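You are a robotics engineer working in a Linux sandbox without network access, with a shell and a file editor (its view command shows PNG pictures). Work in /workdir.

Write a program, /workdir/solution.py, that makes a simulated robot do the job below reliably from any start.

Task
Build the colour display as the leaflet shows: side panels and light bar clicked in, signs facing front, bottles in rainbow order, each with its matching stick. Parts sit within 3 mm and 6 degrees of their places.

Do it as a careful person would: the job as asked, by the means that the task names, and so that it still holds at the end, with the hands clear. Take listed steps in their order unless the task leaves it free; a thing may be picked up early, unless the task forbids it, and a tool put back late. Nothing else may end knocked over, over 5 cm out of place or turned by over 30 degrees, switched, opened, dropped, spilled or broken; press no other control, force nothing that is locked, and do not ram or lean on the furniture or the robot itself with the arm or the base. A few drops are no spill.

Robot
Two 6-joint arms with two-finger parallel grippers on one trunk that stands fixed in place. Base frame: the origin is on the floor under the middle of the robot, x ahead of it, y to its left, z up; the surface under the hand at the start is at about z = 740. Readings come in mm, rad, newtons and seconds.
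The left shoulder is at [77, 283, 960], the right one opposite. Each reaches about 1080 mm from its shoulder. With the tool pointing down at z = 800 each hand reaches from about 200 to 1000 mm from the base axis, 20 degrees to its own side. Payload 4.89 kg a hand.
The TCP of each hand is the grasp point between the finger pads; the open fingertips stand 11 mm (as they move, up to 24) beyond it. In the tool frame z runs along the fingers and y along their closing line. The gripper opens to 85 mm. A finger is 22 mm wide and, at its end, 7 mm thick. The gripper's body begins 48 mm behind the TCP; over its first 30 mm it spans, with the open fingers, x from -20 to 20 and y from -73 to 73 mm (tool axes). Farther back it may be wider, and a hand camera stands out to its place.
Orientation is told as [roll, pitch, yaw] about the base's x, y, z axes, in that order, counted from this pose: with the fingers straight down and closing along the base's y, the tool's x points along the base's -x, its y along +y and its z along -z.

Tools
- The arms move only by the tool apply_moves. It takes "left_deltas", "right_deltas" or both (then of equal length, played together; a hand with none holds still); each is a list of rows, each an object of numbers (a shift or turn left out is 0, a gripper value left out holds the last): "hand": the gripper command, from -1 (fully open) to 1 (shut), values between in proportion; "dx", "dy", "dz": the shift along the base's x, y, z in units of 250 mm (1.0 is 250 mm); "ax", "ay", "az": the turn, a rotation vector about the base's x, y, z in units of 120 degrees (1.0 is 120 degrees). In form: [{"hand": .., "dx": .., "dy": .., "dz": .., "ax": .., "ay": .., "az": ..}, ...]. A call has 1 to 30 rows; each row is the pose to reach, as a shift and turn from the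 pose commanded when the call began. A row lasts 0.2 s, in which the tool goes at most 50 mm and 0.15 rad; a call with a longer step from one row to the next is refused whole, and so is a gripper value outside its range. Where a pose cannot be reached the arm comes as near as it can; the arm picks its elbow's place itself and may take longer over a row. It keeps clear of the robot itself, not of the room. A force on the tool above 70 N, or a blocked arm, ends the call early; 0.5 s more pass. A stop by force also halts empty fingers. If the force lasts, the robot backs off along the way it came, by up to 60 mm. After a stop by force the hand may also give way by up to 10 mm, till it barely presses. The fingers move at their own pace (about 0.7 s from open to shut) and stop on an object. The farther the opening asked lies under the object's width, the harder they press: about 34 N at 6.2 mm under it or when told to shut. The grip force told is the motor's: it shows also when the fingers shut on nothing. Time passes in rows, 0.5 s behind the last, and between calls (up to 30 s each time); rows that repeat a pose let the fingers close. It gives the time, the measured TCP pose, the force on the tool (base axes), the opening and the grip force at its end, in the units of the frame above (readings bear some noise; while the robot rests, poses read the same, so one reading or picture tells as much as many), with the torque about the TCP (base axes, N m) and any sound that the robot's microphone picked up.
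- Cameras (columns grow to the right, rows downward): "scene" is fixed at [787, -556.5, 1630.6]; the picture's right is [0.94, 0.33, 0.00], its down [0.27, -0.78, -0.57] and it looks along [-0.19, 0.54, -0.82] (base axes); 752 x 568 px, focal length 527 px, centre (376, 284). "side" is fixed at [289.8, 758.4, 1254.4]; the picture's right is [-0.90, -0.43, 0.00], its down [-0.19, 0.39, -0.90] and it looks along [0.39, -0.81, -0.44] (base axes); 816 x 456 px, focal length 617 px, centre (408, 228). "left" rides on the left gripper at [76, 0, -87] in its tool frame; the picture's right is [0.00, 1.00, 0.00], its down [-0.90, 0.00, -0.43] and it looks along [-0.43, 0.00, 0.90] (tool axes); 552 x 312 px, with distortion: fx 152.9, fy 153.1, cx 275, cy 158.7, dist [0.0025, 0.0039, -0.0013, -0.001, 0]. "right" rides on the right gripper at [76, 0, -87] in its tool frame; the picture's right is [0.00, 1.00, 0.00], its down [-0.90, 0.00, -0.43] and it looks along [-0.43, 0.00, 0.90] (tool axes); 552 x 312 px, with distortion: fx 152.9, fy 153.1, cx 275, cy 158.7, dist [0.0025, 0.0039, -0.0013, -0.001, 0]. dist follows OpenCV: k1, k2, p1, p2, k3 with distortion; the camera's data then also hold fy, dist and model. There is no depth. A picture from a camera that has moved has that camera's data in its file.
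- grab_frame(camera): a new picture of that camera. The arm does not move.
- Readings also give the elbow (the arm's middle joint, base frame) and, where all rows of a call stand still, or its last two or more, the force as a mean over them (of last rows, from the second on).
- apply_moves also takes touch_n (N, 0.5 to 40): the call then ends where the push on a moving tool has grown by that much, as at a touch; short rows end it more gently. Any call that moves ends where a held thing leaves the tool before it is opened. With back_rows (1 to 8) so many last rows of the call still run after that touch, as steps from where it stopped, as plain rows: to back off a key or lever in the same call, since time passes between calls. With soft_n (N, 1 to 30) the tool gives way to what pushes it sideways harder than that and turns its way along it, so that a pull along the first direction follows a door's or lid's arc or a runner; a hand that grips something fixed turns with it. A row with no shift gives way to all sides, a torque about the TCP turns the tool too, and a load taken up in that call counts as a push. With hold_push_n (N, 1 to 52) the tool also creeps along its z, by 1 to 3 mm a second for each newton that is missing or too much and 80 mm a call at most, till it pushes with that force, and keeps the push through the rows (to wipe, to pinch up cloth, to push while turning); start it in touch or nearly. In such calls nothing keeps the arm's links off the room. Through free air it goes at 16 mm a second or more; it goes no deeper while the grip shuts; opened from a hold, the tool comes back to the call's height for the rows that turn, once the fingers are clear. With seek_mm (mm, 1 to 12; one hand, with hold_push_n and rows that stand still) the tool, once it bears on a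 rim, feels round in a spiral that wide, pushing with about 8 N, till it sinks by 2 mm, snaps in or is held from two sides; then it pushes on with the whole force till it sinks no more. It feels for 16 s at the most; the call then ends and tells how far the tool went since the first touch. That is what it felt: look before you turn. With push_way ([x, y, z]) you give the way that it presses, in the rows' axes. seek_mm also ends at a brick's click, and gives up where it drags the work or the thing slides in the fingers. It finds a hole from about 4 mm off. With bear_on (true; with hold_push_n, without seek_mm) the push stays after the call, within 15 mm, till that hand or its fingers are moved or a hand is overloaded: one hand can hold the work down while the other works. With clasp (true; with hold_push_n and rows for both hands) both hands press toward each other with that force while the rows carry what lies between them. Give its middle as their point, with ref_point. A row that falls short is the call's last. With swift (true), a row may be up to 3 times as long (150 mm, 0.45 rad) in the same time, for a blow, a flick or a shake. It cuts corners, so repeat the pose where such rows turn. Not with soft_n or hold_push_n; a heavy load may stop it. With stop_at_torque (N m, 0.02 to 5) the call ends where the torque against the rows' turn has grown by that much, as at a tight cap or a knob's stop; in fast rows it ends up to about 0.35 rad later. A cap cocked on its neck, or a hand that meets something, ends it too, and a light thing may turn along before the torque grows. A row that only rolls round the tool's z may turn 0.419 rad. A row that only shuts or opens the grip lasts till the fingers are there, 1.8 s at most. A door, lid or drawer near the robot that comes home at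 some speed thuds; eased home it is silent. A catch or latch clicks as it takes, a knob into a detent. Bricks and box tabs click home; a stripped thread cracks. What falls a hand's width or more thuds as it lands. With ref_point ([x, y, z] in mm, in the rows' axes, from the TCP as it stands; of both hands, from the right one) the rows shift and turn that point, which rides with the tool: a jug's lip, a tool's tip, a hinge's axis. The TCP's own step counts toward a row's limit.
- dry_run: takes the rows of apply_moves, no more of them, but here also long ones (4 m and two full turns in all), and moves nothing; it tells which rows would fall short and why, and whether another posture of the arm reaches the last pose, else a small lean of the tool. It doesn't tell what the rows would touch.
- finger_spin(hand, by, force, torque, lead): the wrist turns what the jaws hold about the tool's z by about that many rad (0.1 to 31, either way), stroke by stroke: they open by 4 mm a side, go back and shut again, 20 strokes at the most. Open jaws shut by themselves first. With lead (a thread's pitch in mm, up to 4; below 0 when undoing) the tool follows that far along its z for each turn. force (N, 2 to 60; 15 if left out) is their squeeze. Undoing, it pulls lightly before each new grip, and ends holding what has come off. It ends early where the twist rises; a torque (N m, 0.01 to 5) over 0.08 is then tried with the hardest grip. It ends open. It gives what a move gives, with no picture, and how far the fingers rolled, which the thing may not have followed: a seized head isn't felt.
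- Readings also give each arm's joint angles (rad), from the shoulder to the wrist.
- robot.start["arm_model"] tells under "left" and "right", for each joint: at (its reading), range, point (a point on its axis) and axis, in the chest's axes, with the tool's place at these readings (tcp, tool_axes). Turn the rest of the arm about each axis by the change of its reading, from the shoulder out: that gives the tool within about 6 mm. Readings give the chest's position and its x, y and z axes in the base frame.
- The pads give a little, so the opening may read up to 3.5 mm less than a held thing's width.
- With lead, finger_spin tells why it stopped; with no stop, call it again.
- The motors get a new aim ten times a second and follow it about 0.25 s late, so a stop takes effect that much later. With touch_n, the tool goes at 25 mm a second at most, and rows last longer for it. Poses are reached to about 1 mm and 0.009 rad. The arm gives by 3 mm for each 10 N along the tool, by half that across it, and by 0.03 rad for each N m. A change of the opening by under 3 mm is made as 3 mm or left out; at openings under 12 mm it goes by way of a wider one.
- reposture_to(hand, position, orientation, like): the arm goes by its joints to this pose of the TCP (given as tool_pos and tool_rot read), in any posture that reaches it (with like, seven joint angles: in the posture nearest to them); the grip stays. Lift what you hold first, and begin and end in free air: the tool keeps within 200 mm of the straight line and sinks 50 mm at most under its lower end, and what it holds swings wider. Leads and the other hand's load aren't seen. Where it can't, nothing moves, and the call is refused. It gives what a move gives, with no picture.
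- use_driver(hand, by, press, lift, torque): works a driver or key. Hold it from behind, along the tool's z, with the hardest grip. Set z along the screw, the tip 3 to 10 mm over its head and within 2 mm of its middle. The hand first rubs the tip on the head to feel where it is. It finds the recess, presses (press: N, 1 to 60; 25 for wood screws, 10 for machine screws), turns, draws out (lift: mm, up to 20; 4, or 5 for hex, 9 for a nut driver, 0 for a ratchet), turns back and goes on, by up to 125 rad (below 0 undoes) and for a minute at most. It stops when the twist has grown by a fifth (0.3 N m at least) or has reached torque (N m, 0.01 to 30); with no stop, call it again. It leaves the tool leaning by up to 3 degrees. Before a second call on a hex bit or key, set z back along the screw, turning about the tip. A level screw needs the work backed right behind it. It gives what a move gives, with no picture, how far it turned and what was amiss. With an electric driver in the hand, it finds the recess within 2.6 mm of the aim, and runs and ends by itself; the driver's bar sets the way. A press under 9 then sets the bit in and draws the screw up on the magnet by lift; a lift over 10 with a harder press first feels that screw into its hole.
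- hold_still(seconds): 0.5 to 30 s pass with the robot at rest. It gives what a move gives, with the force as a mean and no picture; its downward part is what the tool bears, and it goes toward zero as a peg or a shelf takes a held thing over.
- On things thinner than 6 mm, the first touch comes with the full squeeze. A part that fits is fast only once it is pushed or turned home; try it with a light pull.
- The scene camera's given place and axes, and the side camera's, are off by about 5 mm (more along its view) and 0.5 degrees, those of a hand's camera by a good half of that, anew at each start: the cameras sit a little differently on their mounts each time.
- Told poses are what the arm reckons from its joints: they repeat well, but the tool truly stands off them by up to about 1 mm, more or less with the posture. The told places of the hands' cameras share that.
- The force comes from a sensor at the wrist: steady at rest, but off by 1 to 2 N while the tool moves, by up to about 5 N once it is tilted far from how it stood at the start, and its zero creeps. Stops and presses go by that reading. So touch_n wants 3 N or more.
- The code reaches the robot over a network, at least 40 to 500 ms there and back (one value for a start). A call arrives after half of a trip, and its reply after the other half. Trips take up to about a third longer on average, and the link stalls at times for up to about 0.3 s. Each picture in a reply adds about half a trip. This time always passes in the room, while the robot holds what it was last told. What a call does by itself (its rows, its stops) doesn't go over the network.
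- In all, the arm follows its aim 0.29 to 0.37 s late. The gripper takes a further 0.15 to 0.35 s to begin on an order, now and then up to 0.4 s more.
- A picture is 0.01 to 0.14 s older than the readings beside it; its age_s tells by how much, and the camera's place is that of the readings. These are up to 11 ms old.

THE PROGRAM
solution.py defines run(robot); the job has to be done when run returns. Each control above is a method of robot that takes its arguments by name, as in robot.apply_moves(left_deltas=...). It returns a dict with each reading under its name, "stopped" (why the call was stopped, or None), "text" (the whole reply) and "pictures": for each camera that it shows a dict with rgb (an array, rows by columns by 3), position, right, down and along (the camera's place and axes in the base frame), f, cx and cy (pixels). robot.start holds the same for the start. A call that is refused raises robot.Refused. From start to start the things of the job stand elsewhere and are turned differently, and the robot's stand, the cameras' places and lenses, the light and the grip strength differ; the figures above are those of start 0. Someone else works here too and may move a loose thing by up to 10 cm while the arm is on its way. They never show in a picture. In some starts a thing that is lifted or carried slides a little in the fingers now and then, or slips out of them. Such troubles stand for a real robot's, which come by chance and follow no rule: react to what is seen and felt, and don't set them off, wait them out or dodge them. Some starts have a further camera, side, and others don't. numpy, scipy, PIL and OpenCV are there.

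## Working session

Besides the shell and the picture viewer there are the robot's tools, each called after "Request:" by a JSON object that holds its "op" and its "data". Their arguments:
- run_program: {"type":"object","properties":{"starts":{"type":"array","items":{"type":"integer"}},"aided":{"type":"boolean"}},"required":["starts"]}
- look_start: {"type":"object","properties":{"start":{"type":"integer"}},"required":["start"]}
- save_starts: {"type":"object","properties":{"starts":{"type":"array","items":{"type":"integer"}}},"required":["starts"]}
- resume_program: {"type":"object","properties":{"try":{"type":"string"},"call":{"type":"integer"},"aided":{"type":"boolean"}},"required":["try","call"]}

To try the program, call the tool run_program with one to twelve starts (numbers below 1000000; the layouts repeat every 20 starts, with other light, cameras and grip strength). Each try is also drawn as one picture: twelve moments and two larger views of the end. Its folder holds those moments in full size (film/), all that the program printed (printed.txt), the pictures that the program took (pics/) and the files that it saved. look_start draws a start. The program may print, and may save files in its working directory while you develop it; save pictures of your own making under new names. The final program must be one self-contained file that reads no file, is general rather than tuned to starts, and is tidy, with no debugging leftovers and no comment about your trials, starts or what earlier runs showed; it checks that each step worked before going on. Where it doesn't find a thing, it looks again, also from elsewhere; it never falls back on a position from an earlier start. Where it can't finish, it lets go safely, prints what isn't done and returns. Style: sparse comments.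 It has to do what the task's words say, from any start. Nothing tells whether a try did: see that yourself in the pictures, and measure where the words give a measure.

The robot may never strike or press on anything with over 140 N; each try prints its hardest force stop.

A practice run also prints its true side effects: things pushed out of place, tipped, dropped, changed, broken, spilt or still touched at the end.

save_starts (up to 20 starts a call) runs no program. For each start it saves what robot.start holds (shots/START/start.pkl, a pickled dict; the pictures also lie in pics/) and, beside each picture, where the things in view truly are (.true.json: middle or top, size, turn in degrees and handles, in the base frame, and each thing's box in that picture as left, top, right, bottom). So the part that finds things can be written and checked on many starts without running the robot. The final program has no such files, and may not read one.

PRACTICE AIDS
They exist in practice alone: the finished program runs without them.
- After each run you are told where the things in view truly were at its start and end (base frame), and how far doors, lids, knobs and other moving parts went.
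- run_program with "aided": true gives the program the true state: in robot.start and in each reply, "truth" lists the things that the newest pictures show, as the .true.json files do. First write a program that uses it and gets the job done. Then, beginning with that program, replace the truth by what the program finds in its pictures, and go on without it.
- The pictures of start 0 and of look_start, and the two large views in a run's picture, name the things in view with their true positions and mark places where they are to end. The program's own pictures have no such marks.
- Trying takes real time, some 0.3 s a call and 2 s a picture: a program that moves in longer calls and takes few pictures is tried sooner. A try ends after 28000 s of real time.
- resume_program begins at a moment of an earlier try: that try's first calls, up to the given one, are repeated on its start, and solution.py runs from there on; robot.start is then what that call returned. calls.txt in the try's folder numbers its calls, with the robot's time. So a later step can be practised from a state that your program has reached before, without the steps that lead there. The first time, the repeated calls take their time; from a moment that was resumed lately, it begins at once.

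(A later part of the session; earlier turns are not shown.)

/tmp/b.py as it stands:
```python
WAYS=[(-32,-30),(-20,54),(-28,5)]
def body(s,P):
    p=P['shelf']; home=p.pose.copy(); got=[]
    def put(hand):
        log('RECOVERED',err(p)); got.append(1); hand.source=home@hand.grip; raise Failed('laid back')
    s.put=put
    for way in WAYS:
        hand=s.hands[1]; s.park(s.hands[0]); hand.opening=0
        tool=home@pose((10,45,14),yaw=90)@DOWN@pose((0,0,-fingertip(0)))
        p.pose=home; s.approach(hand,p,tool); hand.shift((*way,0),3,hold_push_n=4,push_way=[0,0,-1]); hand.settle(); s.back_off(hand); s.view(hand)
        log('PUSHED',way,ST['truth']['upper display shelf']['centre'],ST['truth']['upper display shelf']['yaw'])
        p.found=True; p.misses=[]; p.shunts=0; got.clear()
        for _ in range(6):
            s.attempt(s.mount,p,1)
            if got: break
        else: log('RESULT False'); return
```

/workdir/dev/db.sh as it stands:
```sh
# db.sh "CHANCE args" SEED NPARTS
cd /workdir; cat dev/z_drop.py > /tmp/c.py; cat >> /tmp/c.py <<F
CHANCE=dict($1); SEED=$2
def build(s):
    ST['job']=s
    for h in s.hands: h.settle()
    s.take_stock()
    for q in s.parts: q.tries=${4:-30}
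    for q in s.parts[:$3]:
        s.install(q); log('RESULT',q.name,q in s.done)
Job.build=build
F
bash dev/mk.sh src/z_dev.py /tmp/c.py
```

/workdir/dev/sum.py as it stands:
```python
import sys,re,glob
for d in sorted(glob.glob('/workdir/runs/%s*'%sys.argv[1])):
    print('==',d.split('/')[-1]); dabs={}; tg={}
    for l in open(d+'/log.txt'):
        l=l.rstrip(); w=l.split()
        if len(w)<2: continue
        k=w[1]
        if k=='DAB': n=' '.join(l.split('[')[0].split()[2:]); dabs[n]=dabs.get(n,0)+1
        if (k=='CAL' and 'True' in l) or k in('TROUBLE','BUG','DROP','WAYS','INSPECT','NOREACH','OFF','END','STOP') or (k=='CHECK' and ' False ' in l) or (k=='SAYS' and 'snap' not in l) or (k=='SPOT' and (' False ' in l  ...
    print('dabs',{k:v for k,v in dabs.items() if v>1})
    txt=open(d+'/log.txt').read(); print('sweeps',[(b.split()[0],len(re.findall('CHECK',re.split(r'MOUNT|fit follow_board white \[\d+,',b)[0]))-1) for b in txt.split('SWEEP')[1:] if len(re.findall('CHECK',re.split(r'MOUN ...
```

Request:
{"op": "run_program", "data": {"starts": [143,144,145,148,149,150,152,153], "aided": true}}

```text
start 143: the program ran to its end; ended at 1165 s after 619 calls; force stops 0; side effects: none; picture: runs/050_start143/film.png
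truly, at the start (base frame, mm): upper display shelf middle [779.0, -50.0, 756.0], turned -90.0 degrees; header sign middle [795.0, -328.0, 809.0], turned -90.0 degrees; red tester bottle middle [657.0, 160.0, 784.0], turned -115.0 degrees; orange tester bottle middle [592.0, 240.0, 784.0], turned -78.0 degrees; yellow tester bottle middle [657.0, 215.0, 784.0], turned -91.0 degrees; red tester stick middle [580.0, -383.0, 788.0], turned -90.0 degrees; orange tester stick middle [630.0, -314.0, 788.0], turned -90.0 degrees; yellow tester stick middle [580.0, -245.0, 788.0], turned -90.0 degrees; green tester bottle middle [592.0, 295.0, 784.0], turned -104.0 degrees; blue tester bottle middle [657.0, 270.0, 784.0], turned -67.0 degrees; purple tester bottle middle [592.0, 135.0, 784.0], turned -80.0 degrees; pink tester bottle middle [592.0, 185.0, 784.0], turned -93.0 degrees; green tester stick middle [580.0, -337.0, 788.0], turned -90.0 degrees; blue tester stick middle [630.0, -268.0, 788.0], turned -90.0 degrees; purple tester stick middle [630.0, -360.0, 788.0], turned -90.0 degrees; pink tester stick middle [580.0, -291.0, 788.0], turned -90.0 degrees
truly, at the end (base frame, mm): upper display shelf middle [687.0, -50.0, 830.0], turned -90.0 degrees; header sign middle [706.0, -50.0, 885.0], turned -90.0 degrees; red tester bottle middle [677.0, 32.0, 863.0], turned -115.0 degrees; orange tester bottle middle [678.0, -38.0, 863.0], turned -78.0 degrees; yellow tester bottle middle [677.0, -109.0, 863.0], turned -91.0 degrees; red tester stick middle [680.0, -2.0, 868.0], turned -90.0 degrees; orange tester stick middle [679.0, -72.0, 868.0], turned -90.0 degrees; yellow tester stick middle [680.0, -141.0, 868.0], turned -90.0 degrees; green tester bottle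 middle [621.0, 66.0, 791.0], turned -104.0 degrees; blue tester bottle middle [621.0, -3.0, 791.0], turned -67.0 degrees; purple tester bottle middle [621.0, -73.0, 791.0], turned -80.0 degrees; pink tester bottle middle [621.0, -142.0, 791.0], turned -93.0 degrees; green tester stick middle [622.0, 35.0, 795.0], turned -90.0 degrees; blue tester stick middle [622.0, -36.0, 795.0], turned -90.0 degrees; purple tester stick middle [622.0, -106.0, 795.0], turned -90.0 degrees; pink tester stick middle [622.0, -176.0, 795.0], turned -90.0 degrees
The display is built.

start 144: the program ran to its end; ended at 1098 s after 596 calls; force stops 0; side effects: none; picture: runs/050_start144/film.png
truly, at the start (base frame, mm): upper display shelf middle [679.0, -100.0, 756.0], turned -90.0 degrees; header sign middle [695.0, -378.0, 809.0], turned -90.0 degrees; red tester bottle middle [557.0, 110.0, 784.0], turned -115.0 degrees; orange tester bottle middle [492.0, 190.0, 784.0], turned -78.0 degrees; yellow tester bottle middle [557.0, 165.0, 784.0], turned -91.0 degrees; red tester stick middle [481.0, -433.0, 788.0], turned -90.0 degrees; orange tester stick middle [530.0, -364.0, 788.0], turned -90.0 degrees; yellow tester stick middle [480.0, -295.0, 788.0], turned -90.0 degrees; green tester bottle middle [492.0, 245.0, 784.0], turned -104.0 degrees; blue tester bottle middle [557.0, 220.0, 784.0], turned -67.0 degrees; purple tester bottle middle [492.0, 85.0, 784.0], turned -80.0 degrees; pink tester bottle middle [492.0, 135.0, 784.0], turned -93.0 degrees; green tester stick middle [480.0, -387.0, 788.0], turned -90.0 degrees; blue tester stick middle [530.0, -318.0, 788.0], turned -90.0 degrees; purple tester stick middle [530.0, -410.0, 788.0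], turned -90.0 degrees; pink tester stick middle [480.0, -341.0, 788.0], turned -90.0 degrees
truly, at the end (base frame, mm): upper display shelf middle [587.0, -100.0, 830.0], turned -90.0 degrees; header sign middle [607.0, -100.0, 885.0], turned -90.0 degrees; red tester bottle middle [579.0, -19.0, 863.0], turned -115.0 degrees; orange tester bottle middle [578.0, -88.0, 863.0], turned -78.0 degrees; yellow tester bottle middle [578.0, -159.0, 863.0], turned -93.0 degrees; red tester stick middle [580.0, -51.0, 868.0], turned -90.0 degrees; orange tester stick middle [580.0, -121.0, 868.0], turned -90.0 degrees; yellow tester stick middle [580.0, -191.0, 868.0], turned -90.0 degrees; green tester bottle middle [522.0, 16.0, 791.0], turned -105.0 degrees; blue tester bottle middle [521.0, -53.0, 791.0], turned -67.0 degrees; purple tester bottle middle [521.0, -123.0, 791.0], turned -80.0 degrees; pink tester bottle middle [522.0, -193.0, 791.0], turned -93.0 degrees; green tester stick middle [522.0, -16.0, 795.0], turned -90.0 degrees; blue tester stick middle [522.0, -86.0, 795.0], turned -90.0 degrees; purple tester stick middle [523.0, -156.0, 795.0], turned -90.0 degrees; pink tester stick middle [523.0, -226.0, 795.0], turned -90.0 degrees
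The display is built.

start 145: the program ran to its end; ended at 1292 s after 671 calls; force stops 0; side effects: none; picture: runs/050_start145/film.png
truly, at the start (base frame, mm): upper display shelf middle [729.0, -50.0, 756.0], turned -90.0 degrees; header sign middle [745.0, -328.0, 809.0], turned -90.0 degrees; red tester bottle middle [607.0, 160.0, 784.0], turned -115.0 degrees; orange tester bottle middle [542.0, 240.0, 784.0], turned -78.0 degrees; yellow tester bottle middle [607.0, 215.0, 784.0], turned -91.0 degrees; red tester stick middle [530.0, -383.0, 788.0], turned -90.0 degrees; orange tester stick middle [580.0, -314.0, 788.0], turned -90.0 degrees; yellow tester stick middle [530.0, -245.0, 788.0], turned -90.0 degrees; green tester bottle middle [542.0, 295.0, 784.0], turned -104.0 degrees; blue tester bottle middle [607.0, 270.0, 784.0], turned -67.0 degrees; purple tester bottle middle [542.0, 135.0, 784.0], turned -80.0 degrees; pink tester bottle middle [542.0, 185.0, 784.0], turned -93.0 degrees; green tester stick middle [530.0, -337.0, 788.0], turned -90.0 degrees; blue tester stick middle [580.0, -268.0, 788.0], turned -90.0 degrees; purple tester stick middle [580.0, -360.0, 788.0], turned -90.0 degrees; pink tester stick middle [530.0, -291.0, 788.0], turned -90.0 degrees
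truly, at the end (base frame, mm): upper display shelf middle [637.0, -50.0, 830.0], turned -90.0 degrees; header sign middle [656.0, -49.0, 885.0], turned -90.0 degrees; red tester bottle middle [628.0, 33.0, 863.0], turned -115.0 degrees; orange tester bottle middle [628.0, -38.0, 863.0], turned -78.0 degrees; yellow tester bottle middle [628.0, -109.0, 863.0], turned -99.0 degrees; red tester stick middle [629.0, -1.0, 868.0], turned -90.0 degrees; orange tester stick middle [629.0, -71.0, 868.0], turned -90.0 degrees; yellow tester stick middle [630.0, -141.0, 868.0], turned -90.0 degrees; green tester bottle middle [571.0, 66.0, 791.0], turned -104.0 degrees; blue tester bottle middle [571.0, -3.0, 791.0], turned -71.0 degrees; purple tester bottle middle [571.0, -73.0, 791.0], turned -80.0 degrees; pink tester bottle middle [572.0, -143.0, 791.0], turned -96.0 degrees; green tester stick middle [573.0, 34.0, 795.0], turned -90.0 degrees; blue tester stick middle [573.0, -36.0, 795.0], turned -90.0 degrees; purple tester stick middle [573.0, -106.0, 795.0], turned -90.0 degrees; pink tester stick middle [573.0, -176.0, 795.0], turned -90.0 degrees
The display is built.

start 148: the program ran to its end; ended at 1073 s after 559 calls; force stops 0; side effects: none; picture: runs/050_start148/film.png
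truly, at the start (base frame, mm): upper display shelf middle [732.0, -65.0, 756.0], turned -93.0 degrees; header sign middle [745.0, -378.0, 809.0], turned -90.0 degrees; red tester bottle middle [607.0, 110.0, 784.0], turned -115.0 degrees; orange tester bottle middle [542.0, 190.0, 784.0], turned -78.0 degrees; yellow tester bottle middle [607.0, 165.0, 784.0], turned -91.0 degrees; red tester stick middle [531.0, -433.0, 788.0], turned -90.0 degrees; orange tester stick middle [580.0, -364.0, 788.0], turned -90.0 degrees; yellow tester stick middle [530.0, -295.0, 788.0], turned -90.0 degrees; green tester bottle middle [542.0, 245.0, 784.0], turned -104.0 degrees; blue tester bottle middle [607.0, 220.0, 784.0], turned -67.0 degrees; purple tester bottle middle [542.0, 85.0, 784.0], turned -80.0 degrees; pink tester bottle middle [542.0, 135.0, 784.0], turned -93.0 degrees; green tester stick middle [530.0, -387.0, 788.0], turned -90.0 degrees; blue tester stick middle [580.0, -318.0, 788.0], turned -90.0 degrees; purple tester stick middle [581.0, -410.0, 788.0], turned -90.0 degrees; pink tester stick middle [530.0, -341.0, 788.0], turned -90.0 degrees
truly, at the end (base frame, mm): upper display shelf middle [637.0, -99.0, 830.0], turned -90.0 degrees; header sign middle [656.0, -100.0, 885.0], turned -90.0 degrees; red tester bottle middle [629.0, -17.0, 863.0], turned -115.0 degrees; orange tester bottle middle [628.0, -87.0, 863.0], turned -78.0 degrees; yellow tester bottle middle [627.0, -158.0, 863.0], turned -92.0 degrees; red tester stick middle [630.0, -50.0, 868.0], turned -90.0 degrees; orange tester stick middle [630.0, -120.0, 868.0], turned -90.0 degrees; yellow tester stick middle [629.0, -190.0, 868.0], turned -90.0 degrees; green tester bottle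 middle [571.0, 17.0, 791.0], turned -105.0 degrees; blue tester bottle middle [572.0, -52.0, 791.0], turned -68.0 degrees; purple tester bottle middle [571.0, -123.0, 791.0], turned -80.0 degrees; pink tester bottle middle [572.0, -193.0, 791.0], turned -94.0 degrees; green tester stick middle [572.0, -15.0, 795.0], turned -90.0 degrees; blue tester stick middle [572.0, -86.0, 795.0], turned -90.0 degrees; purple tester stick middle [572.0, -156.0, 795.0], turned -90.0 degrees; pink tester stick middle [572.0, -226.0, 795.0], turned -90.0 degrees
The display is built.

start 149: the program ran to its end; ended at 1089 s after 553 calls; force stops 0; side effects: none; picture: runs/050_start149/film.png
truly, at the start (base frame, mm): upper display shelf middle [829.0, -150.0, 756.0], turned -90.0 degrees; header sign middle [845.0, -428.0, 809.0], turned -90.0 degrees; red tester bottle middle [707.0, 60.0, 784.0], turned -115.0 degrees; orange tester bottle middle [642.0, 140.0, 784.0], turned -78.0 degrees; yellow tester bottle middle [707.0, 115.0, 784.0], turned -91.0 degrees; red tester stick middle [631.0, -483.0, 788.0], turned -90.0 degrees; orange tester stick middle [680.0, -414.0, 788.0], turned -90.0 degrees; yellow tester stick middle [630.0, -345.0, 788.0], turned -90.0 degrees; green tester bottle middle [642.0, 195.0, 784.0], turned -104.0 degrees; blue tester bottle middle [707.0, 170.0, 784.0], turned -67.0 degrees; purple tester bottle middle [642.0, 35.0, 784.0], turned -80.0 degrees; pink tester bottle middle [642.0, 85.0, 784.0], turned -93.0 degrees; green tester stick middle [631.0, -437.0, 788.0], turned -90.0 degrees; blue tester stick middle [680.0, -368.0, 788.0], turned -90.0 degrees; purple tester stick middle [681.0, -460.0, 788.0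], turned -90.0 degrees; pink tester stick middle [630.0, -391.0, 788.0], turned -90.0 degrees
truly, at the end (base frame, mm): upper display shelf middle [737.0, -150.0, 830.0], turned -90.0 degrees; header sign middle [757.0, -149.0, 885.0], turned -90.0 degrees; red tester bottle middle [728.0, -67.0, 863.0], turned -115.0 degrees; orange tester bottle middle [729.0, -138.0, 863.0], turned -78.0 degrees; yellow tester bottle middle [728.0, -209.0, 863.0], turned -92.0 degrees; red tester stick middle [730.0, -101.0, 868.0], turned -90.0 degrees; orange tester stick middle [730.0, -171.0, 868.0], turned -90.0 degrees; yellow tester stick middle [730.0, -241.0, 868.0], turned -90.0 degrees; green tester bottle middle [672.0, -33.0, 791.0], turned -106.0 degrees; blue tester bottle middle [672.0, -103.0, 791.0], turned -68.0 degrees; purple tester bottle middle [672.0, -173.0, 791.0], turned -80.0 degrees; pink tester bottle middle [670.0, -242.0, 791.0], turned -93.0 degrees; green tester stick middle [673.0, -65.0, 795.0], turned -90.0 degrees; blue tester stick middle [672.0, -135.0, 795.0], turned -90.0 degrees; purple tester stick middle [672.0, -206.0, 795.0], turned -90.0 degrees; pink tester stick middle [672.0, -276.0, 795.0], turned -90.0 degrees
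The display is built.

start 150: the program ran to its end; ended at 1091 s after 575 calls; force stops 0; side effects: none; picture: runs/050_start150/film.png
truly, at the start (base frame, mm): upper display shelf middle [729.0, -100.0, 756.0], turned -90.0 degrees; header sign middle [745.0, -378.0, 809.0], turned -90.0 degrees; red tester bottle middle [607.0, 110.0, 784.0], turned -115.0 degrees; orange tester bottle middle [542.0, 190.0, 784.0], turned -78.0 degrees; yellow tester bottle middle [607.0, 165.0, 784.0], turned -91.0 degrees; red tester stick middle [531.0, -433.0, 788.0], turned -90.0 degrees; orange tester stick middle [580.0, -364.0, 788.0], turned -90.0 degrees; yellow tester stick middle [530.0, -295.0, 788.0], turned -90.0 degrees; green tester bottle middle [542.0, 245.0, 784.0], turned -104.0 degrees; blue tester bottle middle [607.0, 220.0, 784.0], turned -67.0 degrees; purple tester bottle middle [542.0, 85.0, 784.0], turned -80.0 degrees; pink tester bottle middle [542.0, 135.0, 784.0], turned -93.0 degrees; green tester stick middle [530.0, -387.0, 788.0], turned -90.0 degrees; blue tester stick middle [580.0, -318.0, 788.0], turned -90.0 degrees; purple tester stick middle [580.0, -410.0, 788.0], turned -90.0 degrees; pink tester stick middle [530.0, -341.0, 788.0], turned -90.0 degrees
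truly, at the end (base frame, mm): upper display shelf middle [637.0, -101.0, 830.0], turned -90.0 degrees; header sign middle [656.0, -101.0, 885.0], turned -90.0 degrees; red tester bottle middle [628.0, -20.0, 863.0], turned -114.0 degrees; orange tester bottle middle [628.0, -89.0, 863.0], turned -77.0 degrees; yellow tester bottle middle [628.0, -160.0, 863.0], turned -92.0 degrees; red tester stick middle [630.0, -52.0, 868.0], turned -90.0 degrees; orange tester stick middle [629.0, -122.0, 868.0], turned -90.0 degrees; yellow tester stick middle [630.0, -192.0, 868.0], turned -90.0 degrees; green tester bottle middle [570.0, 16.0, 791.0], turned -104.0 degrees; blue tester bottle middle [571.0, -54.0, 791.0], turned -66.0 degrees; purple tester bottle middle [570.0, -124.0, 791.0], turned -80.0 degrees; pink tester bottle middle [571.0, -194.0, 791.0], turned -94.0 degrees; green tester stick middle [572.0, -17.0, 795.0], turned -90.0 degrees; blue tester stick middle [572.0, -87.0, 795.0], turned -90.0 degrees; purple tester stick middle [571.0, -157.0, 795.0], turned -91.0 degrees; pink tester stick middle [572.0, -227.0, 795.0], turned -90.0 degrees
header sign: it left the fingers
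front sign: it left the fingers
The display is built.

start 152: the program ran to its end; ended at 1114 s after 622 calls; force stops 0; side effects: none; picture: runs/050_start152/film.png
truly, at the start (base frame, mm): upper display shelf middle [829.0, -100.0, 756.0], turned -90.0 degrees; header sign middle [845.0, -378.0, 809.0], turned -90.0 degrees; red tester bottle middle [707.0, 110.0, 784.0], turned -115.0 degrees; orange tester bottle middle [642.0, 190.0, 784.0], turned -78.0 degrees; yellow tester bottle middle [707.0, 165.0, 784.0], turned -91.0 degrees; red tester stick middle [631.0, -433.0, 788.0], turned -90.0 degrees; orange tester stick middle [680.0, -364.0, 788.0], turned -90.0 degrees; yellow tester stick middle [630.0, -295.0, 788.0], turned -90.0 degrees; green tester bottle middle [642.0, 245.0, 784.0], turned -104.0 degrees; blue tester bottle middle [707.0, 220.0, 784.0], turned -67.0 degrees; purple tester bottle middle [642.0, 85.0, 784.0], turned -80.0 degrees; pink tester bottle middle [642.0, 135.0, 784.0], turned -93.0 degrees; green tester stick middle [630.0, -387.0, 788.0], turned -90.0 degrees; blue tester stick middle [680.0, -318.0, 788.0], turned -90.0 degrees; purple tester stick middle [680.0, -410.0, 788.0], turned -90.0 degrees; pink tester stick middle [630.0, -341.0, 788.0], turned -90.0 degrees
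truly, at the end (base frame, mm): upper display shelf middle [735.0, -100.0, 830.0], turned -91.0 degrees; header sign middle [755.0, -101.0, 885.0], turned -90.0 degrees; red tester bottle middle [728.0, -18.0, 863.0], turned -114.0 degrees; orange tester bottle middle [727.0, -88.0, 863.0], turned -78.0 degrees; yellow tester bottle middle [727.0, -159.0, 863.0], turned -94.0 degrees; red tester stick middle [728.0, -52.0, 868.0], turned -91.0 degrees; orange tester stick middle [728.0, -121.0, 868.0], turned -91.0 degrees; yellow tester stick middle [727.0, -191.0, 868.0], turned -91.0 degrees; green tester bottle middle [671.0, 16.0, 791.0], turned -104.0 degrees; blue tester bottle middle [671.0, -54.0, 791.0], turned -68.0 degrees; purple tester bottle middle [670.0, -122.0, 791.0], turned -80.0 degrees; pink tester bottle middle [670.0, -193.0, 791.0], turned -100.0 degrees; green tester stick middle [672.0, -16.0, 795.0], turned -90.0 degrees; blue tester stick middle [671.0, -86.0, 795.0], turned -90.0 degrees; purple tester stick middle [671.0, -156.0, 795.0], turned -90.0 degrees; pink tester stick middle [670.0, -226.0, 795.0], turned -90.0 degrees
shelf: the fingers met something
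The display is built.

start 153: the program ran to its end; ended at 1146 s after 602 calls; force stops 0; side effects: none; picture: runs/050_start153/film.png
truly, at the start (base frame, mm): upper display shelf middle [773.0, 60.0, 756.0], turned 91.0 degrees; header sign middle [795.0, -278.0, 809.0], turned -90.0 degrees; red tester bottle middle [657.0, 210.0, 784.0], turned -115.0 degrees; orange tester bottle middle [592.0, 290.0, 784.0], turned -78.0 degrees; yellow tester bottle middle [657.0, 265.0, 784.0], turned -91.0 degrees; red tester stick middle [580.0, -333.0, 788.0], turned -90.0 degrees; orange tester stick middle [630.0, -264.0, 788.0], turned -90.0 degrees; yellow tester stick middle [580.0, -195.0, 788.0], turned -90.0 degrees; green tester bottle middle [592.0, 345.0, 784.0], turned -104.0 degrees; blue tester bottle middle [657.0, 320.0, 784.0], turned -67.0 degrees; purple tester bottle middle [592.0, 185.0, 784.0], turned -80.0 degrees; pink tester bottle middle [592.0, 235.0, 784.0], turned -93.0 degrees; green tester stick middle [580.0, -287.0, 788.0], turned -90.0 degrees; blue tester stick middle [630.0, -218.0, 788.0], turned -90.0 degrees; purple tester stick middle [630.0, -310.0, 788.0], turned -90.0 degrees; pink tester stick middle [580.0, -241.0, 788.0], turned -90.0 degrees
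truly, at the end (base frame, mm): upper display shelf middle [687.0, -1.0, 830.0], turned -90.0 degrees; header sign middle [707.0, -1.0, 885.0], turned -90.0 degrees; red tester bottle middle [679.0, 82.0, 863.0], turned -115.0 degrees; orange tester bottle middle [679.0, 11.0, 863.0], turned -78.0 degrees; yellow tester bottle middle [677.0, -59.0, 863.0], turned -92.0 degrees; red tester stick middle [680.0, 48.0, 868.0], turned -90.0 degrees; orange tester stick middle [680.0, -22.0, 868.0], turned -90.0 degrees; yellow tester stick middle [679.0, -92.0, 868.0], turned -90.0 degrees; green tester bottle middle [622.0, 116.0, 791.0], turned -103.0 degrees; blue tester bottle middle [622.0, 47.0, 791.0], turned -68.0 degrees; purple tester bottle middle [622.0, -23.0, 791.0], turned -80.0 degrees; pink tester bottle middle [622.0, -93.0, 791.0], turned -94.0 degrees; green tester stick middle [623.0, 84.0, 795.0], turned -90.0 degrees; blue tester stick middle [623.0, 14.0, 795.0], turned -90.0 degrees; purple tester stick middle [622.0, -56.0, 795.0], turned -90.0 degrees; pink tester stick middle [622.0, -126.0, 795.0], turned -90.0 degrees
The display is built.
```

```bash
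cd /workdir; python3 dev/sum.py 050 | head -120
```

```text
== 050_start143
188 INSPECT right side panel [ -2.3 0.2 73.6 -0.1 -10.1 -0.1]
279 STOP right [-0.2 0.5 0.4] [ 0.05 -0.14 12.56]
1125 CHECK front sign False [-0.1 0. -0. -0. -0.1 0. ]
1165 END {'red stick': 2, 'yellow stick': 2}
dabs {'right side panel': 10, 'yellow bottle': 2}
sweeps [('red', 3), ('orange', 3), ('orange', 2)] 9
== 050_start144
245 STOP right [-0.7 0.5 1.5] [ 0.69 0.18 11.77]
1059 CHECK front sign False [-0.5 0. -0. -0. -0.7 0. ]
1098 END {}
dabs {'light bar': 3, 'yellow stick': 6}
sweeps [('orange', 3), ('orange', 0), ('yellow', 3), ('pink', 2)] 9
== 050_start145
243 STOP right [-0.1 0.4 0.7] [ 0.24 -0.02 12.13]
1183 INSPECT front sign [ 0.1 2.2 46.6 -0.1 -2.1 90.1]
1226 INSPECT front sign [ 0. 2.6 45.9 -0.1 -2.5 90. ]
1292 END {'blue stick': 2}
dabs {'yellow bottle': 2, 'front sign': 19}
sweeps [('orange', 3), ('orange', 3), ('blue', 3)] 10
== 050_start148
244 STOP right [1. 0.2 1. ] [ 0.42 0.17 11.19]
1032 CHECK front sign False [-0.7 0. -0. -0. -1. 0. ]
1073 END {}
dabs {'header sign': 4, 'yellow stick': 2}
sweeps [('red', 2), ('orange', 2), ('yellow', 2)] 8
== 050_start149
36 OFF left [ 667.2 -299.1 924.6 0. -10. 0. ] [ 4.36 20.6 -9.6 ] [ 0.05 0.03 -0.33] [ 0.7 -0.3 -0.4]
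40 OFF left [787.1 -69. 924.6 0. 10. 0. ] [-29.66 -50.89 -1.7 ] [-0.01 -0.09 -0.08] [-0.8 -0.9 -0.3]
175 INSPECT right side panel [ -3. -0.2 93.9 0. -10.7 0.1]
276 STOP right [-0.3 -0.2 1.1] [ 0.21 0.11 12.51]
679 INSPECT green bottle [ -5.6 -0.1 82.6 -0.7 -12.5 0.1] ERR [0.8 1.3 0.2] tilt 4/4.3
1089 END {}
dabs {'right side panel': 2, 'yellow stick': 3, 'green bottle': 2, 'pink bottle': 4}
sweeps [] 8
== 050_start150
255 INSPECT light bar [ 0.1 0.2 33. 0.4 -0. 90.1]
270 STOP right [ 0.2 -1.2 1.2] [ 0.14 0.25 12.19]
330 SAYS right stopped in row 5 (right hand): the held thing left the tool; the commanded pose is now the measured one
330 TROUBLE Failed: it left the fingers ['attempt', 'safe', 'mount', 'put', 'travel', 'follow', 'play', 'read']
351 SPOT header sign True [ 147.9 -276.6 2. -0.1 -0.1 -0. ] ERR [ 0.3 -0.2 -0.4] tilt 0/0.1
1002 SAYS right stopped in row 4 (right hand): the held thing left the tool; the commanded pose is now the measured one
1002 TROUBLE Failed: it left the fingers ['attempt', 'safe', 'mount', 'take', 'shift', 'play', 'read']
1022 SPOT front sign True [ 91.5 -276.6 0.8 -0. -0.1 -0. ]
1090 END {}
dabs {'light bar': 7, 'orange stick': 2, 'green bottle': 2}
sweeps [('purple', 0)] 8
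== 050_start152
124 OFF right [791.9 220.4 890.9 -0. -10. 0.1] [ -8.13 -35.57 0.05] [ 0. -0. -0.] [ 0. 0.1 -0.5]
178 INSPECT right side panel [ -3.4 0.2 82.2 0.3 -11.1 -0.1]
271 STOP right [ 0. -0.2 1.6] [-0.45 -0.36 12.21]
290 STOP right [ 0.5 -0.4 2.9] [ 0.46 -0.22 9.07]
290 TROUBLE Failed: the fingers met something ['attempt', 'safe', 'mount', 'take']
309 SPOT shelf True [117. 27.2 0.1 -0.1 -0.1 0.8] ERR [ 0.1 -0.1 0. ] tilt 0/0.1
1076 CHECK front sign False [ 0.1 -0. -0. -0. 0.1 -0. ]
1114 END {}
dabs {'right side panel': 12, 'purple bottle': 2}
sweeps [('yellow', 3), ('green', 3), ('pink', 2)] 8
== 050_start153
240 STOP right [0. 0.2 0.8] [-0.53 0.26 12.17]
333 CHECK header sign False [-0.9 0.2 0.1 -0.3 5.6 0.2] ERR [ 2.5 1.2 -0.4] tilt 2/5.6
1106 CHECK front sign False [-0.3 -0. -0. -0.1 -0.4 0. ]
1146 END {}
dabs {'yellow bottle': 6, 'red stick': 3, 'orange stick': 6, 'green bottle': 4, 'pink stick': 4}
sweeps [('header', 1), ('yellow', 3)] 8
```

View /workdir/runs/050_start150/film.png

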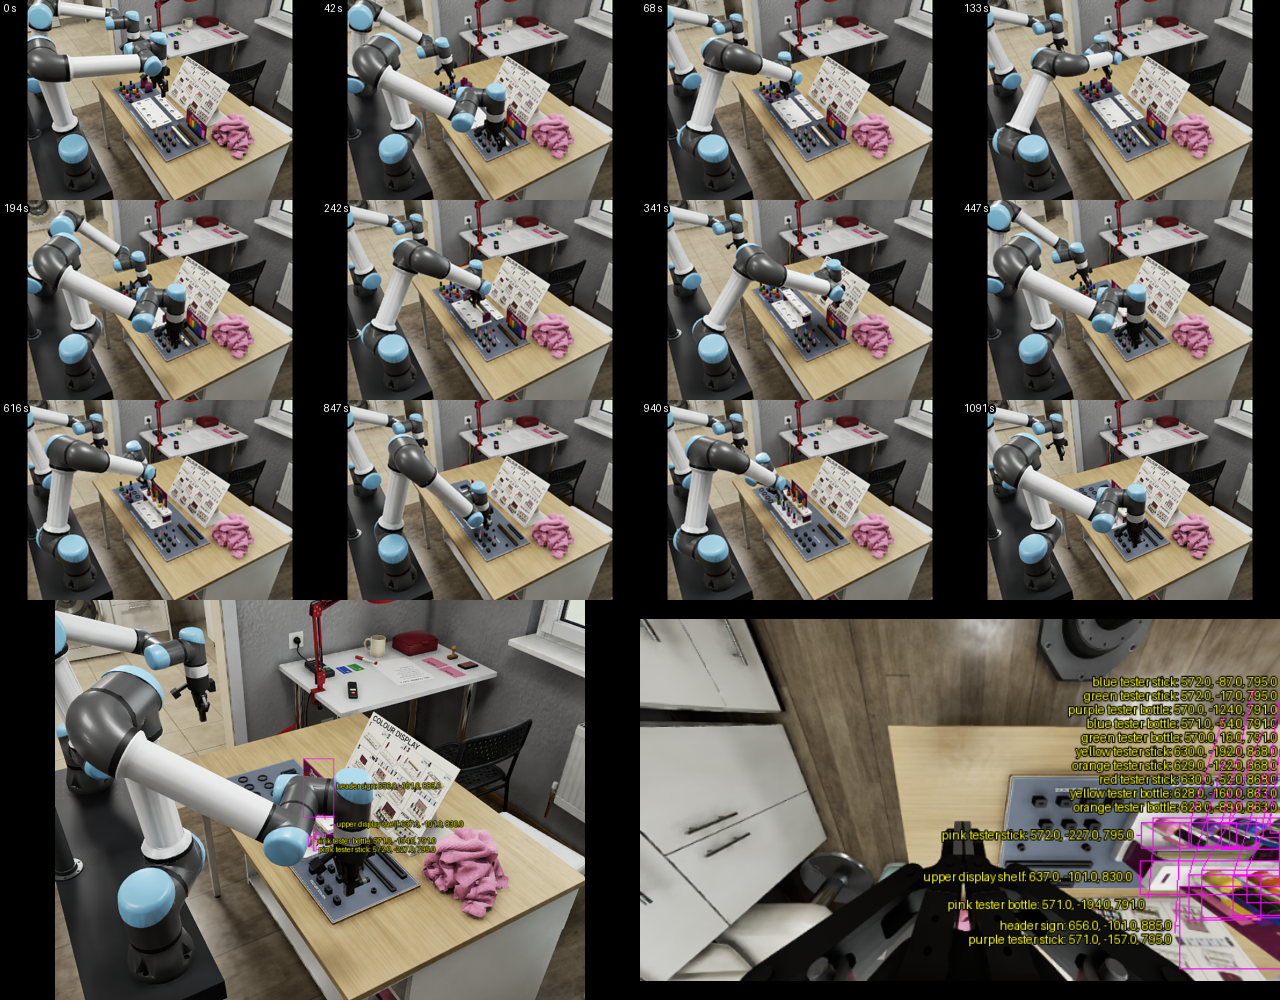

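```bash
cd /workdir; cat dev/l.sh; bash dev/l.sh 050_start145 1125 1270 'search|NOREACH|tester|fit fit_grip' | cut -c1-170 | head -70
```

```text
# l.sh RUN T0 T1 [exclude-regex]
awk -v a=$2 -v b=$3 '$1>=a && $1<=b' /workdir/runs/$1/log.txt | grep -v -E "${4:-zzzz}" | sed -E 's/ +/ /g; s/\[ /[/g; s/ \]/]/g; s/<run_path>.Failed: //; s/.attempt., .safe., .mount., //; s/([0-9])\.([] ])/\1\2/g; s/-0([] ])/0\1/g' | cut -c1-170
1127 fit follow_board white [122, 123] [0.2 -0.4 0 0 0 0] 0.44
1127 fit follow_board white [122, 123] [0.3 -1 0 0 0 -0.1] 0.44
1127 fit measure gold [122, 123] [-0.8 1.1 -0.2 0.1 -0.5 -1.5] 0.42
1133 GRIP right front sign 4.4 [90.7 -275 1.3 0.1 -0.5 -2] [0 0 45.5 0 0 90] 
1140 fit follow_board white [124] [-0.4 0 0 0 0 0.1] 0.72
1146 DAB front sign [0 0] [0.6 0 9.6 0 -6 -0.3] [-0.4 1 0.6] 
1148 DAB front sign [-0.2 0] [0 -0.4 8.6 -0.3 -6 0.2] [-0.3 0.8 -0.2] 
1151 DAB front sign [0 0.8] [-0.3 0.6 8.1 -0.3 -6 0.1] [-0.7 0.6 -0.5] 
1154 DAB front sign [0 -1.2] [0.2 -1.6 7.6 -0.4 -6 0.2] [-0.7 1.2 0.1] 
1157 DAB front sign [0.2 1.4] [0.1 2 6.9 -0.1 -5.9 0.1] [-0.2 1.4 0.1] 
1160 DAB front sign [0.2 1] [0.4 0.9 7.5 -0.2 -5.9 0.1] [-0.7 0.9 -0.2] 
1162 DAB front sign [-0.6 -0.6] [-0.3 -0.9 7 -0.2 -5.9 0.1] [0 1.2 0.1] 
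1165 DAB front sign [-0.6 0] [-0.2 0 7 -0.2 -5.9 0.1] [-0.3 0.9 -0.4] 
1168 DAB front sign [-0.4 1.4] [-0.3 1.1 6.9 -0.2 -5.9 0.1] [-0.1 1 0.2] 
1183 fit follow_board white [125, 126, 127] [-0.9 -0.1 -0.1 0 0 0] 0.83
1183 HELD front sign [0.1 2.2 46.6 -0.1 -2.1 90.1] 
1183 INSPECT front sign [0.1 2.2 46.6 -0.1 -2.1 90.1] 
1189 DAB front sign [0 0] [0.6 0.6 6 -0.2 -6 -0.2] [-0.2 0.5 -0.5] 
1192 DAB front sign [0 -0.4] [0.3 -0.5 7.2 -0.1 -6 -0.1] [-0.1 0.6 -0.9] 
1195 DAB front sign [-0.4 0.2] [0.1 0.1 5.5 -0.2 -6.1 -0.1] [-0.2 0 -0.5] 
1198 DAB front sign [-0.2 -1] [-0.3 -0.5 7.3 -0.1 -6.2 -0.1] [0.4 0.7 -0.6] 
1200 DAB front sign [-0.2 1.2] [0 1 6.5 -0.1 -6.2 -0.1] [-0.3 -0.2 0.4] 
1203 DAB front sign [0 -1.4] [0.1 -0.9 8.1 -0.1 -6.2 -0.1] [-0.5 1.7 0.2] 
1206 DAB front sign [0 -1.6] [0.3 -0.9 7.3 -0.1 -6.1 -0.1] [-0.2 1.6 0.3] 
1209 DAB front sign [0 -1.8] [-0.1 -0.9 7.4 -0.1 -6.1 -0.1] [-0.4 1.8 0.5] 
1212 DAB front sign [0 -1.8] [0.3 -2.6 7.6 -0.2 -6.2 -0.1] [-0.3 1 0.2] 
1226 fit follow_board white [128, 129, 130] [0.6 -0.8 -0.3 0 0 0.1] 0.93
1226 HELD front sign [0 2.6 45.9 -0.1 -2.5 90] 
1226 INSPECT front sign [0 2.6 45.9 -0.1 -2.5 90] 
1232 DAB front sign [0 0] [0.3 0.2 2.9 0 -6.2 -0.2] [1.3 0.3 0.8] 
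1232 LETGO front sign [0.3 0.2 2.9 0 -6.2 -0.2] [1.3 0.3 0.8] 
1237 fit check gold [131] [-0.7 0 0 0.2 -1 0] 0.46
1237 CHECK front sign True [-0.7 0 0 0.2 -1 0] 
1237 SWEEP orange stick ERR [0.7 2.5 -0.7] tilt 0/5.8
1240 fit follow_board white [132] [0.6 1.5 0 0 0 -0.2] 0.94
1240 fit follow_board white [132] [0.2 0.1 0 0 0 0] 0.92
1240 fit check orange [132] [0.2 0.1 0.1 -0.7 0.3 0] 0.55
1240 fit check orange [132] [0.4 0 0 -0.1 0.3 0] 0.27
1240 fit check orange [132] [-0.4 0.2 0 -0.4 -0.7 0] 0.28
1240 fit check orange [132] [0.1 0 0 0.4 1.3 0] 0.56
1240 fit check orange [132] [-0.1 0.2 0 -0.5 0.1 0] 0.41
1240 CHECK orange stick True [0.1 -0.5 0 -5.6 1.3 -0.2] ERR [1.4 3.7 -0.7] tilt 0/5.5
1260 fit follow_board white [133] [-0.4 -0.2 0 0 0 0] 0.94
1260 fit follow_board white [133] [-0.1 -0.1 -0.1 0 0 0] 0.92
1260 fit check orange [133] [0.3 0.1 0.1 -0.7 0.4 0] 0.53
1260 fit check orange [133] [0.2 0 0 0 -0.1 0] 0.27
1260 fit check orange [133] [-0.4 0.2 0 -0.3 -0.6 0] 0.30
1260 fit check orange [133] [0.3 0 0 0.3 1.2 0] 0.50
1260 fit check orange [133] [-0.2 0.4 0.1 -0.7 0.4 0] 0.38
1260 CHECK orange stick True [0.3 0.1 0.1 -0.7 0.4 0] ERR [0.4 0.7 -0.6] tilt 0/0.6
```

```bash
cd /workdir; bash dev/l.sh 050_start143 0 210 'search|NOREACH|tester|fit fit_grip|SPOT|fit measure' | cut -c1-170 | head -40;  bash dev/l.sh 050_start152 0 210 'search|NOREACH|tester|fit fit_grip|SPOT|fit measure' | cut -c1-170 | head -40
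```

```text
2 fit find_base white [0] [2.9 1.7 1.7 0 0 -0.2] 0.99
2 fit find_base white [0] [-3.3 -0.9 1 0 0 -0.4] 0.21
2 fit find_base white [1] [-2 -2.2 0.3 0 0 -0.2] 0.95
2 fit find_base white [1] [2.4 4 2.4 0 0 -0.1] 0.23
10 fit calibrate white [2] [0.5 -0.5 -0.6 0 0 0.2] 0.88
31 CAL left [646.9 -49.9 748.9 0 0 0] [2 -2 1.3 0 -0.1 0] [1 1 1] False
58 fit calibrate white [12] [-3.2 -5 3.8 0 0 -0.1] 0.99
78 CAL right [647 -50.2 748.5 0 0 0] [1.9 1.2 6 -0.2 0.5 0] [1.03 1 0.97] False
98 MOUNT right side panel [104.6 230.2 1.9 0 0.2 0]
135 fit follow_board white [22, 23] [0 0.4 0.7 0 0 -0.1] 0.99
141 GRIP left right side panel 6.0 [105.5 230.7 1.4 0.5 -0.5 0.3] [-2.1 0 73.8 0 -10 0] 
146 fit follow_board white [24] [-0.1 -0.3 -0.4 0 0 0] 0.99
153 DAB right side panel [0 0] [0.7 -0.2 8.3 0 0 -0.2] [0.7 -0.1 0.5] 
156 DAB right side panel [-0.4 0] [-0.3 0.1 8.7 0 0 -0.2] [0.4 -0.5 0.4] 
159 DAB right side panel [-1 -0.2] [-0.4 -0.1 8.6 0 0 -0.2] [0.3 -0.4 1] 
162 DAB right side panel [-1.4 0] [-0.7 0 8.7 0 0 -0.2] [0.7 -0.6 0.2] 
164 DAB right side panel [1.2 0.2] [0.7 -0.3 9.3 0 0 -0.2] [0.1 -0.3 1] 
167 DAB right side panel [1.6 0] [2.1 -0.4 10.1 0 0 -0.2] [0.7 -0.6 1.6] 
170 DAB right side panel [0.8 0.6] [0.5 0.2 9.2 0 0.1 -0.2] [-0.3 -0.8 0.9] 
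173 DAB right side panel [-1.6 0] [-1 -0.1 8.5 0 0 -0.2] [0.6 -0.1 0.8] 
175 DAB right side panel [1.4 0.4] [1.9 0 9.9 0 0 -0.2] [0 -0.6 1.5] 
188 fit follow_board white [25, 26, 27] [-0.2 0.2 -0.3 0 0 -0.2] 0.90
188 HELD right side panel [-2.3 0.2 73.6 -0.1 -10.1 -0.1] 
188 INSPECT right side panel [-2.3 0.2 73.6 -0.1 -10.1 -0.1] 
196 DAB right side panel [0 0] [0 0.1 1.9 0 0.1 0.1] [0.6 -1 1.1] 
198 SAYS left heard: snap
198 PRESS 24 [-3.6 3.5 23.9] [684.2 -177.9 828.7]
199 LETGO right side panel [0.2 -0.1 0.6 0 0 0.1] [-0.7 0.9 6.8] 
204 fit check plum [28] [0 0 0 0.1 -0.1 0] 0.72
204 CHECK right side panel True [0 0 0 0.1 -0.1 0] 
204 MOUNT left side panel [104.3 299.9 1.9 -0.3 0.1 0.3]
2 fit find_base white [0] [2.5 5.7 6.8 0 0 -0.1] 0.99
2 fit find_base white [0] [-3.8 -3.8 5.8 0 0 -0.2] 0.21
2 fit find_base white [1] [-8.5 1.6 0 0 0 -0.1] 0.99
2 fit find_base white [1] [8.4 -2.1 0.5 0 0 -0.2] 0.28
10 fit calibrate white [2] [1.1 -1.8 -4.2 0 0 -0.1] 0.88
29 CAL left [697.4 -100 749.3 0 0 0] [-2.1 -6.3 0.5 0.3 0.1 0.1] [1.03 0.99 0.98] False
55 fit calibrate white [12] [-3.5 -1.2 0.1 0 0 0.1] 0.99
74 CAL right [697.1 -99.8 749.1 0 0 0.1] [3.3 1.6 0.1 -0.3 -0.3 0] [0.98 1 1.03] False
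92 MOUNT right side panel [105.1 230 1.7 0.1 0.1 -0.1]
124 OFF right [791.9 220.4 890.9 0 -10 0.1] [-8.13 -35.57 0.05] [0 0 0] [0 0.1 -0.5]
127 fit follow_board white [22, 23] [0.2 0 0.3 0 0 0] 0.98
132 GRIP right right side panel 6.1 [105.5 230.1 1.6 0.2 -0.6 -0.1] [-2.1 0 73.8 0 -10 0] 
138 fit follow_board white [24] [-0.4 0 -0.4 0 0 0] 0.99
144 DAB right side panel [0 0] [0 -0.1 11.8 0.1 -0.1 -0.1] [-0.3 0.3 0.3] 
146 DAB right side panel [1 0] [0.7 -0.3 11.7 0.1 -0.1 -0.1] [-0.8 0.9 1] 
149 DAB right side panel [-1 0] [-1 0 11.8 0.1 -0.1 -0.1] [0 0.4 0.2] 
151 DAB right side panel [1.2 0.2] [0.7 -0.2 11.8 0.1 0 -0.1] [-0.5 0.6 -0.2] 
154 DAB right side panel [1.6 0.2] [0.9 -0.3 11.9 0.1 -0.1 -0.1] [0.5 0.4 -0.1] 
156 DAB right side panel [-0.2 0.6] [0.1 0.4 11.8 0.1 -0.1 -0.1] [0.5 0.4 0.4] 
158 DAB right side panel [1.8 0] [1 -0.1 11.6 0.1 -0.1 -0.1] [-0.7 0.6 -0.2] 
161 DAB right side panel [-0.6 -0.6] [-0.4 -0.8 11.9 0.1 -0.1 -0.1] [0.1 0.1 0.6] 
163 DAB right side panel [-1.8 0] [-2 -0.4 12 0.1 -0.1 -0.1] [0.1 0.6 -0.2] 
178 fit follow_board white [25, 26, 27] [-0.6 -0.4 0 0 0 -0.5] 0.98
178 HELD right side panel [-3.4 0.2 82.2 0.3 -11.1 -0.1] 
178 INSPECT right side panel [-3.4 0.2 82.2 0.3 -11.1 -0.1] 
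184 DAB right side panel [0 0] [0.1 -0.4 10.3 -0.2 0 0] [0.1 0.7 -0.9] 
186 DAB right side panel [0.6 0.2] [0.1 0.1 10.2 -0.2 0 0] [-0.4 0.3 -0.8] 
189 DAB right side panel [-1 0] [-0.4 -0.1 3.1 -0.2 -0.1 0] [0.2 0.8 0.4] 
191 SAYS right heard: snap
191 PRESS 24 [-2.9 -1.5 23.3] [732.2 -228.2 839.2]
192 LETGO right side panel [0.8 -0.1 1.9 0 -0.3 -0.1] [0.5 -1.1 5.3] 
197 fit check plum [28] [-0.1 -0.1 -0.1 -0.1 -0.4 0] 0.85
197 CHECK right side panel True [-0.1 -0.1 -0.1 -0.1 -0.4 0] 
197 MOUNT left side panel [103.7 300.8 1.9 -0.1 0 0.5]
208 fit follow_board white [29, 30] [-0.2 0.4 0.4 0 0 -0.2] 0.99
```

```bash
cd /workdir; cat dev/z_drop.py; cat dev/rs.sh; cat dev/res.py; cat dev/slips.py; ls runs | sed 's/_.*//' | sort | uniq -c | tail -20 | tr '\n' ' '; df -h /workdir | tail -1
```

```text
# deliberate drops
DROP=dict(rng=None,left={},now=False,bad={})
_put=Job.put
def put(s,hand):
    if DROP['rng'] is None: DROP['rng']=np.random.default_rng(SEED+int(abs(s.base.pose[0,3])*1e4)%100000)
    p=hand.part; again=p in DROP['left']
    if not again: DROP['left'][p]=int(CHANCE.get(type(p).__name__,0)+DROP['rng'].random())
    if again: log('RECOVERED',p.name,err(p)); DROP['bad'][p]=0
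    if DROP['left'][p]>0:
        if again:
            G=moved(p.home@hand.grip,22*UP)
            if not hand.reaches(moved(G,60*UP),G): G=moved(G,(-60,-.3*G[1,3],25))
            s.travel(hand,G,exact=False); hand.source=hand.pose
        DROP['left'][p]-=1; DROP['now']=True
    return _put(s,hand)
Job.put=put
_follow=Hand.follow
def follow(s,path,exact=True):
    if not(DROP['now'] and s.part): return _follow(s,path,exact)
    DROP['now']=False; k=int(DROP['rng'].integers(1,max(2,min(len(path)-4,16)))); path=path[:k+4]; rows=s.rows(path)
    for r in rows[s.side+'_deltas'][k:]: r['hand']=1-(s.width+5)/42.5
    p=s.part; s.part=None; r=s.robot.apply_moves(**rows); s.aim=path[-1]; s.opening=s.width+5; s.read(r); p.pose=moved(s.pose@inv(s.grip),.3*gap(s.pose,s.source)[0]); log('DROP',p.name,rel(p))
    raise Failed('dropped')
Hand.follow=follow
_mount=Job.mount
def mount(s,p):
    DROP['bad'][p]=DROP['bad'].get(p,0)+1
    if DROP['bad'][p]>4: return False
    return _mount(s,p)
Job.mount=mount
# rs.sh RUN "part name" "CHANCE args" SEED [python list of part names]
cd /workdir; cat dev/z_drop.py > /tmp/b.py; cat >> /tmp/b.py <<F
CHANCE=dict($3); SEED=$4
def body(s,P):
    for n in ${5:-['$2']}:
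        for q in s.parts: q.tries=30
        s.install(P[n])
        log('RESULT',n,P[n] in s.done)
F
python3 dev/res.py $1 $(grep -m1 "MOUNT $2" runs/$1/log.txt | cut -d' ' -f1) /tmp/b.py
"""usage: res.py RUN TIME BODYFILE -> builds solution.py that restores the job at the first picture at/after TIME and runs body(job)"""
import sys,pickle,base64,subprocess,re
run,t,body=sys.argv[1],float(sys.argv[2]),sys.argv[3]
S=pickle.load(open(f'/workdir/runs/{run}/shots.pkl','rb'))
i=[k for k,p in enumerate(S) if p['t']>=t][0]; p=S[i]
calls=[l.split() for l in open(f'/workdir/runs/{run}/calls.txt') if 'grab_frame' in l]
print('shot',i,'t',p['t'],'call',min(calls,key=lambda c:abs(float(c[1])-p['t'])))
import os; F=pickle.load(open('/workdir/runs/%s/shots.pkl'%os.environ.get('FIRST',run),'rb'))
st=dict(poses={k:None if T is None else T.tolist() for k,T in p['poses'].items()},first={k:None if T is None else T.tolist() for k,T in F[22]['poses'].items()},mounts={k:(m.tolist(),b.tolist()) for k,(m,b) in p['mounts'].items()},truth=p['truth'],blob=base64.b64encode(pickle.dumps({k:F[k] for k in (7,8,9,10,11,17,18,19,20,21)})).decode())
open('/tmp/z_res.py','w').write('''
SAVED=%r
def build(s):
    ST['job']=s; ST['truth']={t['name']:t for t in SAVED['truth']}
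    for q in [s.base]+s.parts: q.pose=None if SAVED['poses'][q.name] is None else np.array(SAVED['poses'][q.name]); q.found=q.pose is not None and norm(q.pose[:3,3]-np.array(SAVED['first'][q.name])[:3,3])<5
    for q in s.parts:
        q.home=np.array(SAVED['first'][q.name])
        if isinstance(q.holder,Shape): s.holders.append((q.holder,np.array(SAVED['first'][q.name])))
        if q.pose is not None and q.in_seat(): s.done.add(q)
    s.board=[(BOARD,np.array(SAVED['first']['base']))]
    for h in s.hands:
        h.mount,h.balance=map(np.array,SAVED['mounts'][h.side]); h.opening=h.width; h.settle()
    H={h.side:h for h in s.hands}; F=pickle.loads(__import__('base64').b64decode(SAVED['blob'])); vs=[]
    for k in (7,8,9,10,11,17,18,19,20,21):
        p=F[k]; p['rgb']=cv2.imdecode(np.frombuffer(p['rgb'],np.uint8),1)[...,::-1]; vs.append(View(p,H[p['cam']],[(gripper(round(w)),P) for P,w in p['hands'].values()]))
    s.first_sight=vs,[(q.shape,np.array(SAVED['first'][q.name])) for q in [s.base]+s.parts]
    body(s,{q.name:q for q in s.parts})
Job.build=build
_hi=Hand.__init__
def hi(s,robot,side):
    robot.start.setdefault('arm_model',{'left':{'point':[[77,283,960]]},'right':{'point':[[77,-283,960]]}})
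    if side+'_tool_pos' not in robot.start: robot.start.update(robot.hold_still(seconds=0.5))
    _hi(s,robot,side)
Hand.__init__=hi
'''%st+open(body).read())
subprocess.run(['bash','dev/mk.sh','src/z_dev.py','/tmp/z_res.py'])
import glob,re,sys
for d in sorted(glob.glob('/workdir/runs/*')):
    try: L=open(d+'/log.txt').read().split('\n')
    except: continue
    if d.split('/')[-1][:3]<sys.argv[1]: continue
    ev=[]; g=None; n=0
    for l in L:
        w=l.split()
        if len(w)<2: continue
        if w[1]=='GRIP': g=(int(w[0]),' '.join(l.split('[')[0].split()[3:-1])); n+=1
        if g and ('left the tool' in l or ('TROUBLE' in l and 'left the fingers' in l and (not ev or ev[-1][2]!=g[0]))): ev.append(('OUT',g[1],g[0],int(w[0])-g[0]))
        if g and w[1]=='INSPECT' and not any(e[2]==g[0] for e in ev): ev.append(('ins',g[1],g[0],re.sub(r' +',' ',re.findall(r'\[[^]]*\]',l)[0])))
    print(d.split('/')[-1],n,'DROPS' if any(' DROP ' in l for l in L) else '',*[f'\n     {e[0]} {e[1]} {e[3]}' for e in ev[:6] if e[0]=='OUT' or not any(' DROP ' in l for l in L)])
      1 031       1 032       1 033       1 034       8 035       1 036       1 037       4 038       8 039       3 040       1 041       1 042       1 043       1 044       1 045       1 046       1 047       1 048       1 049       8 050 /dev/vda        252G  5.4G   76G   7% /
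```

```bash
cd /workdir; bash dev/db.sh "Header=2,Shelf=0.5,Bar=1,Panel=0.3" 11 5
```

```text
1852 solution.py
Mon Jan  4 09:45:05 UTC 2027
```

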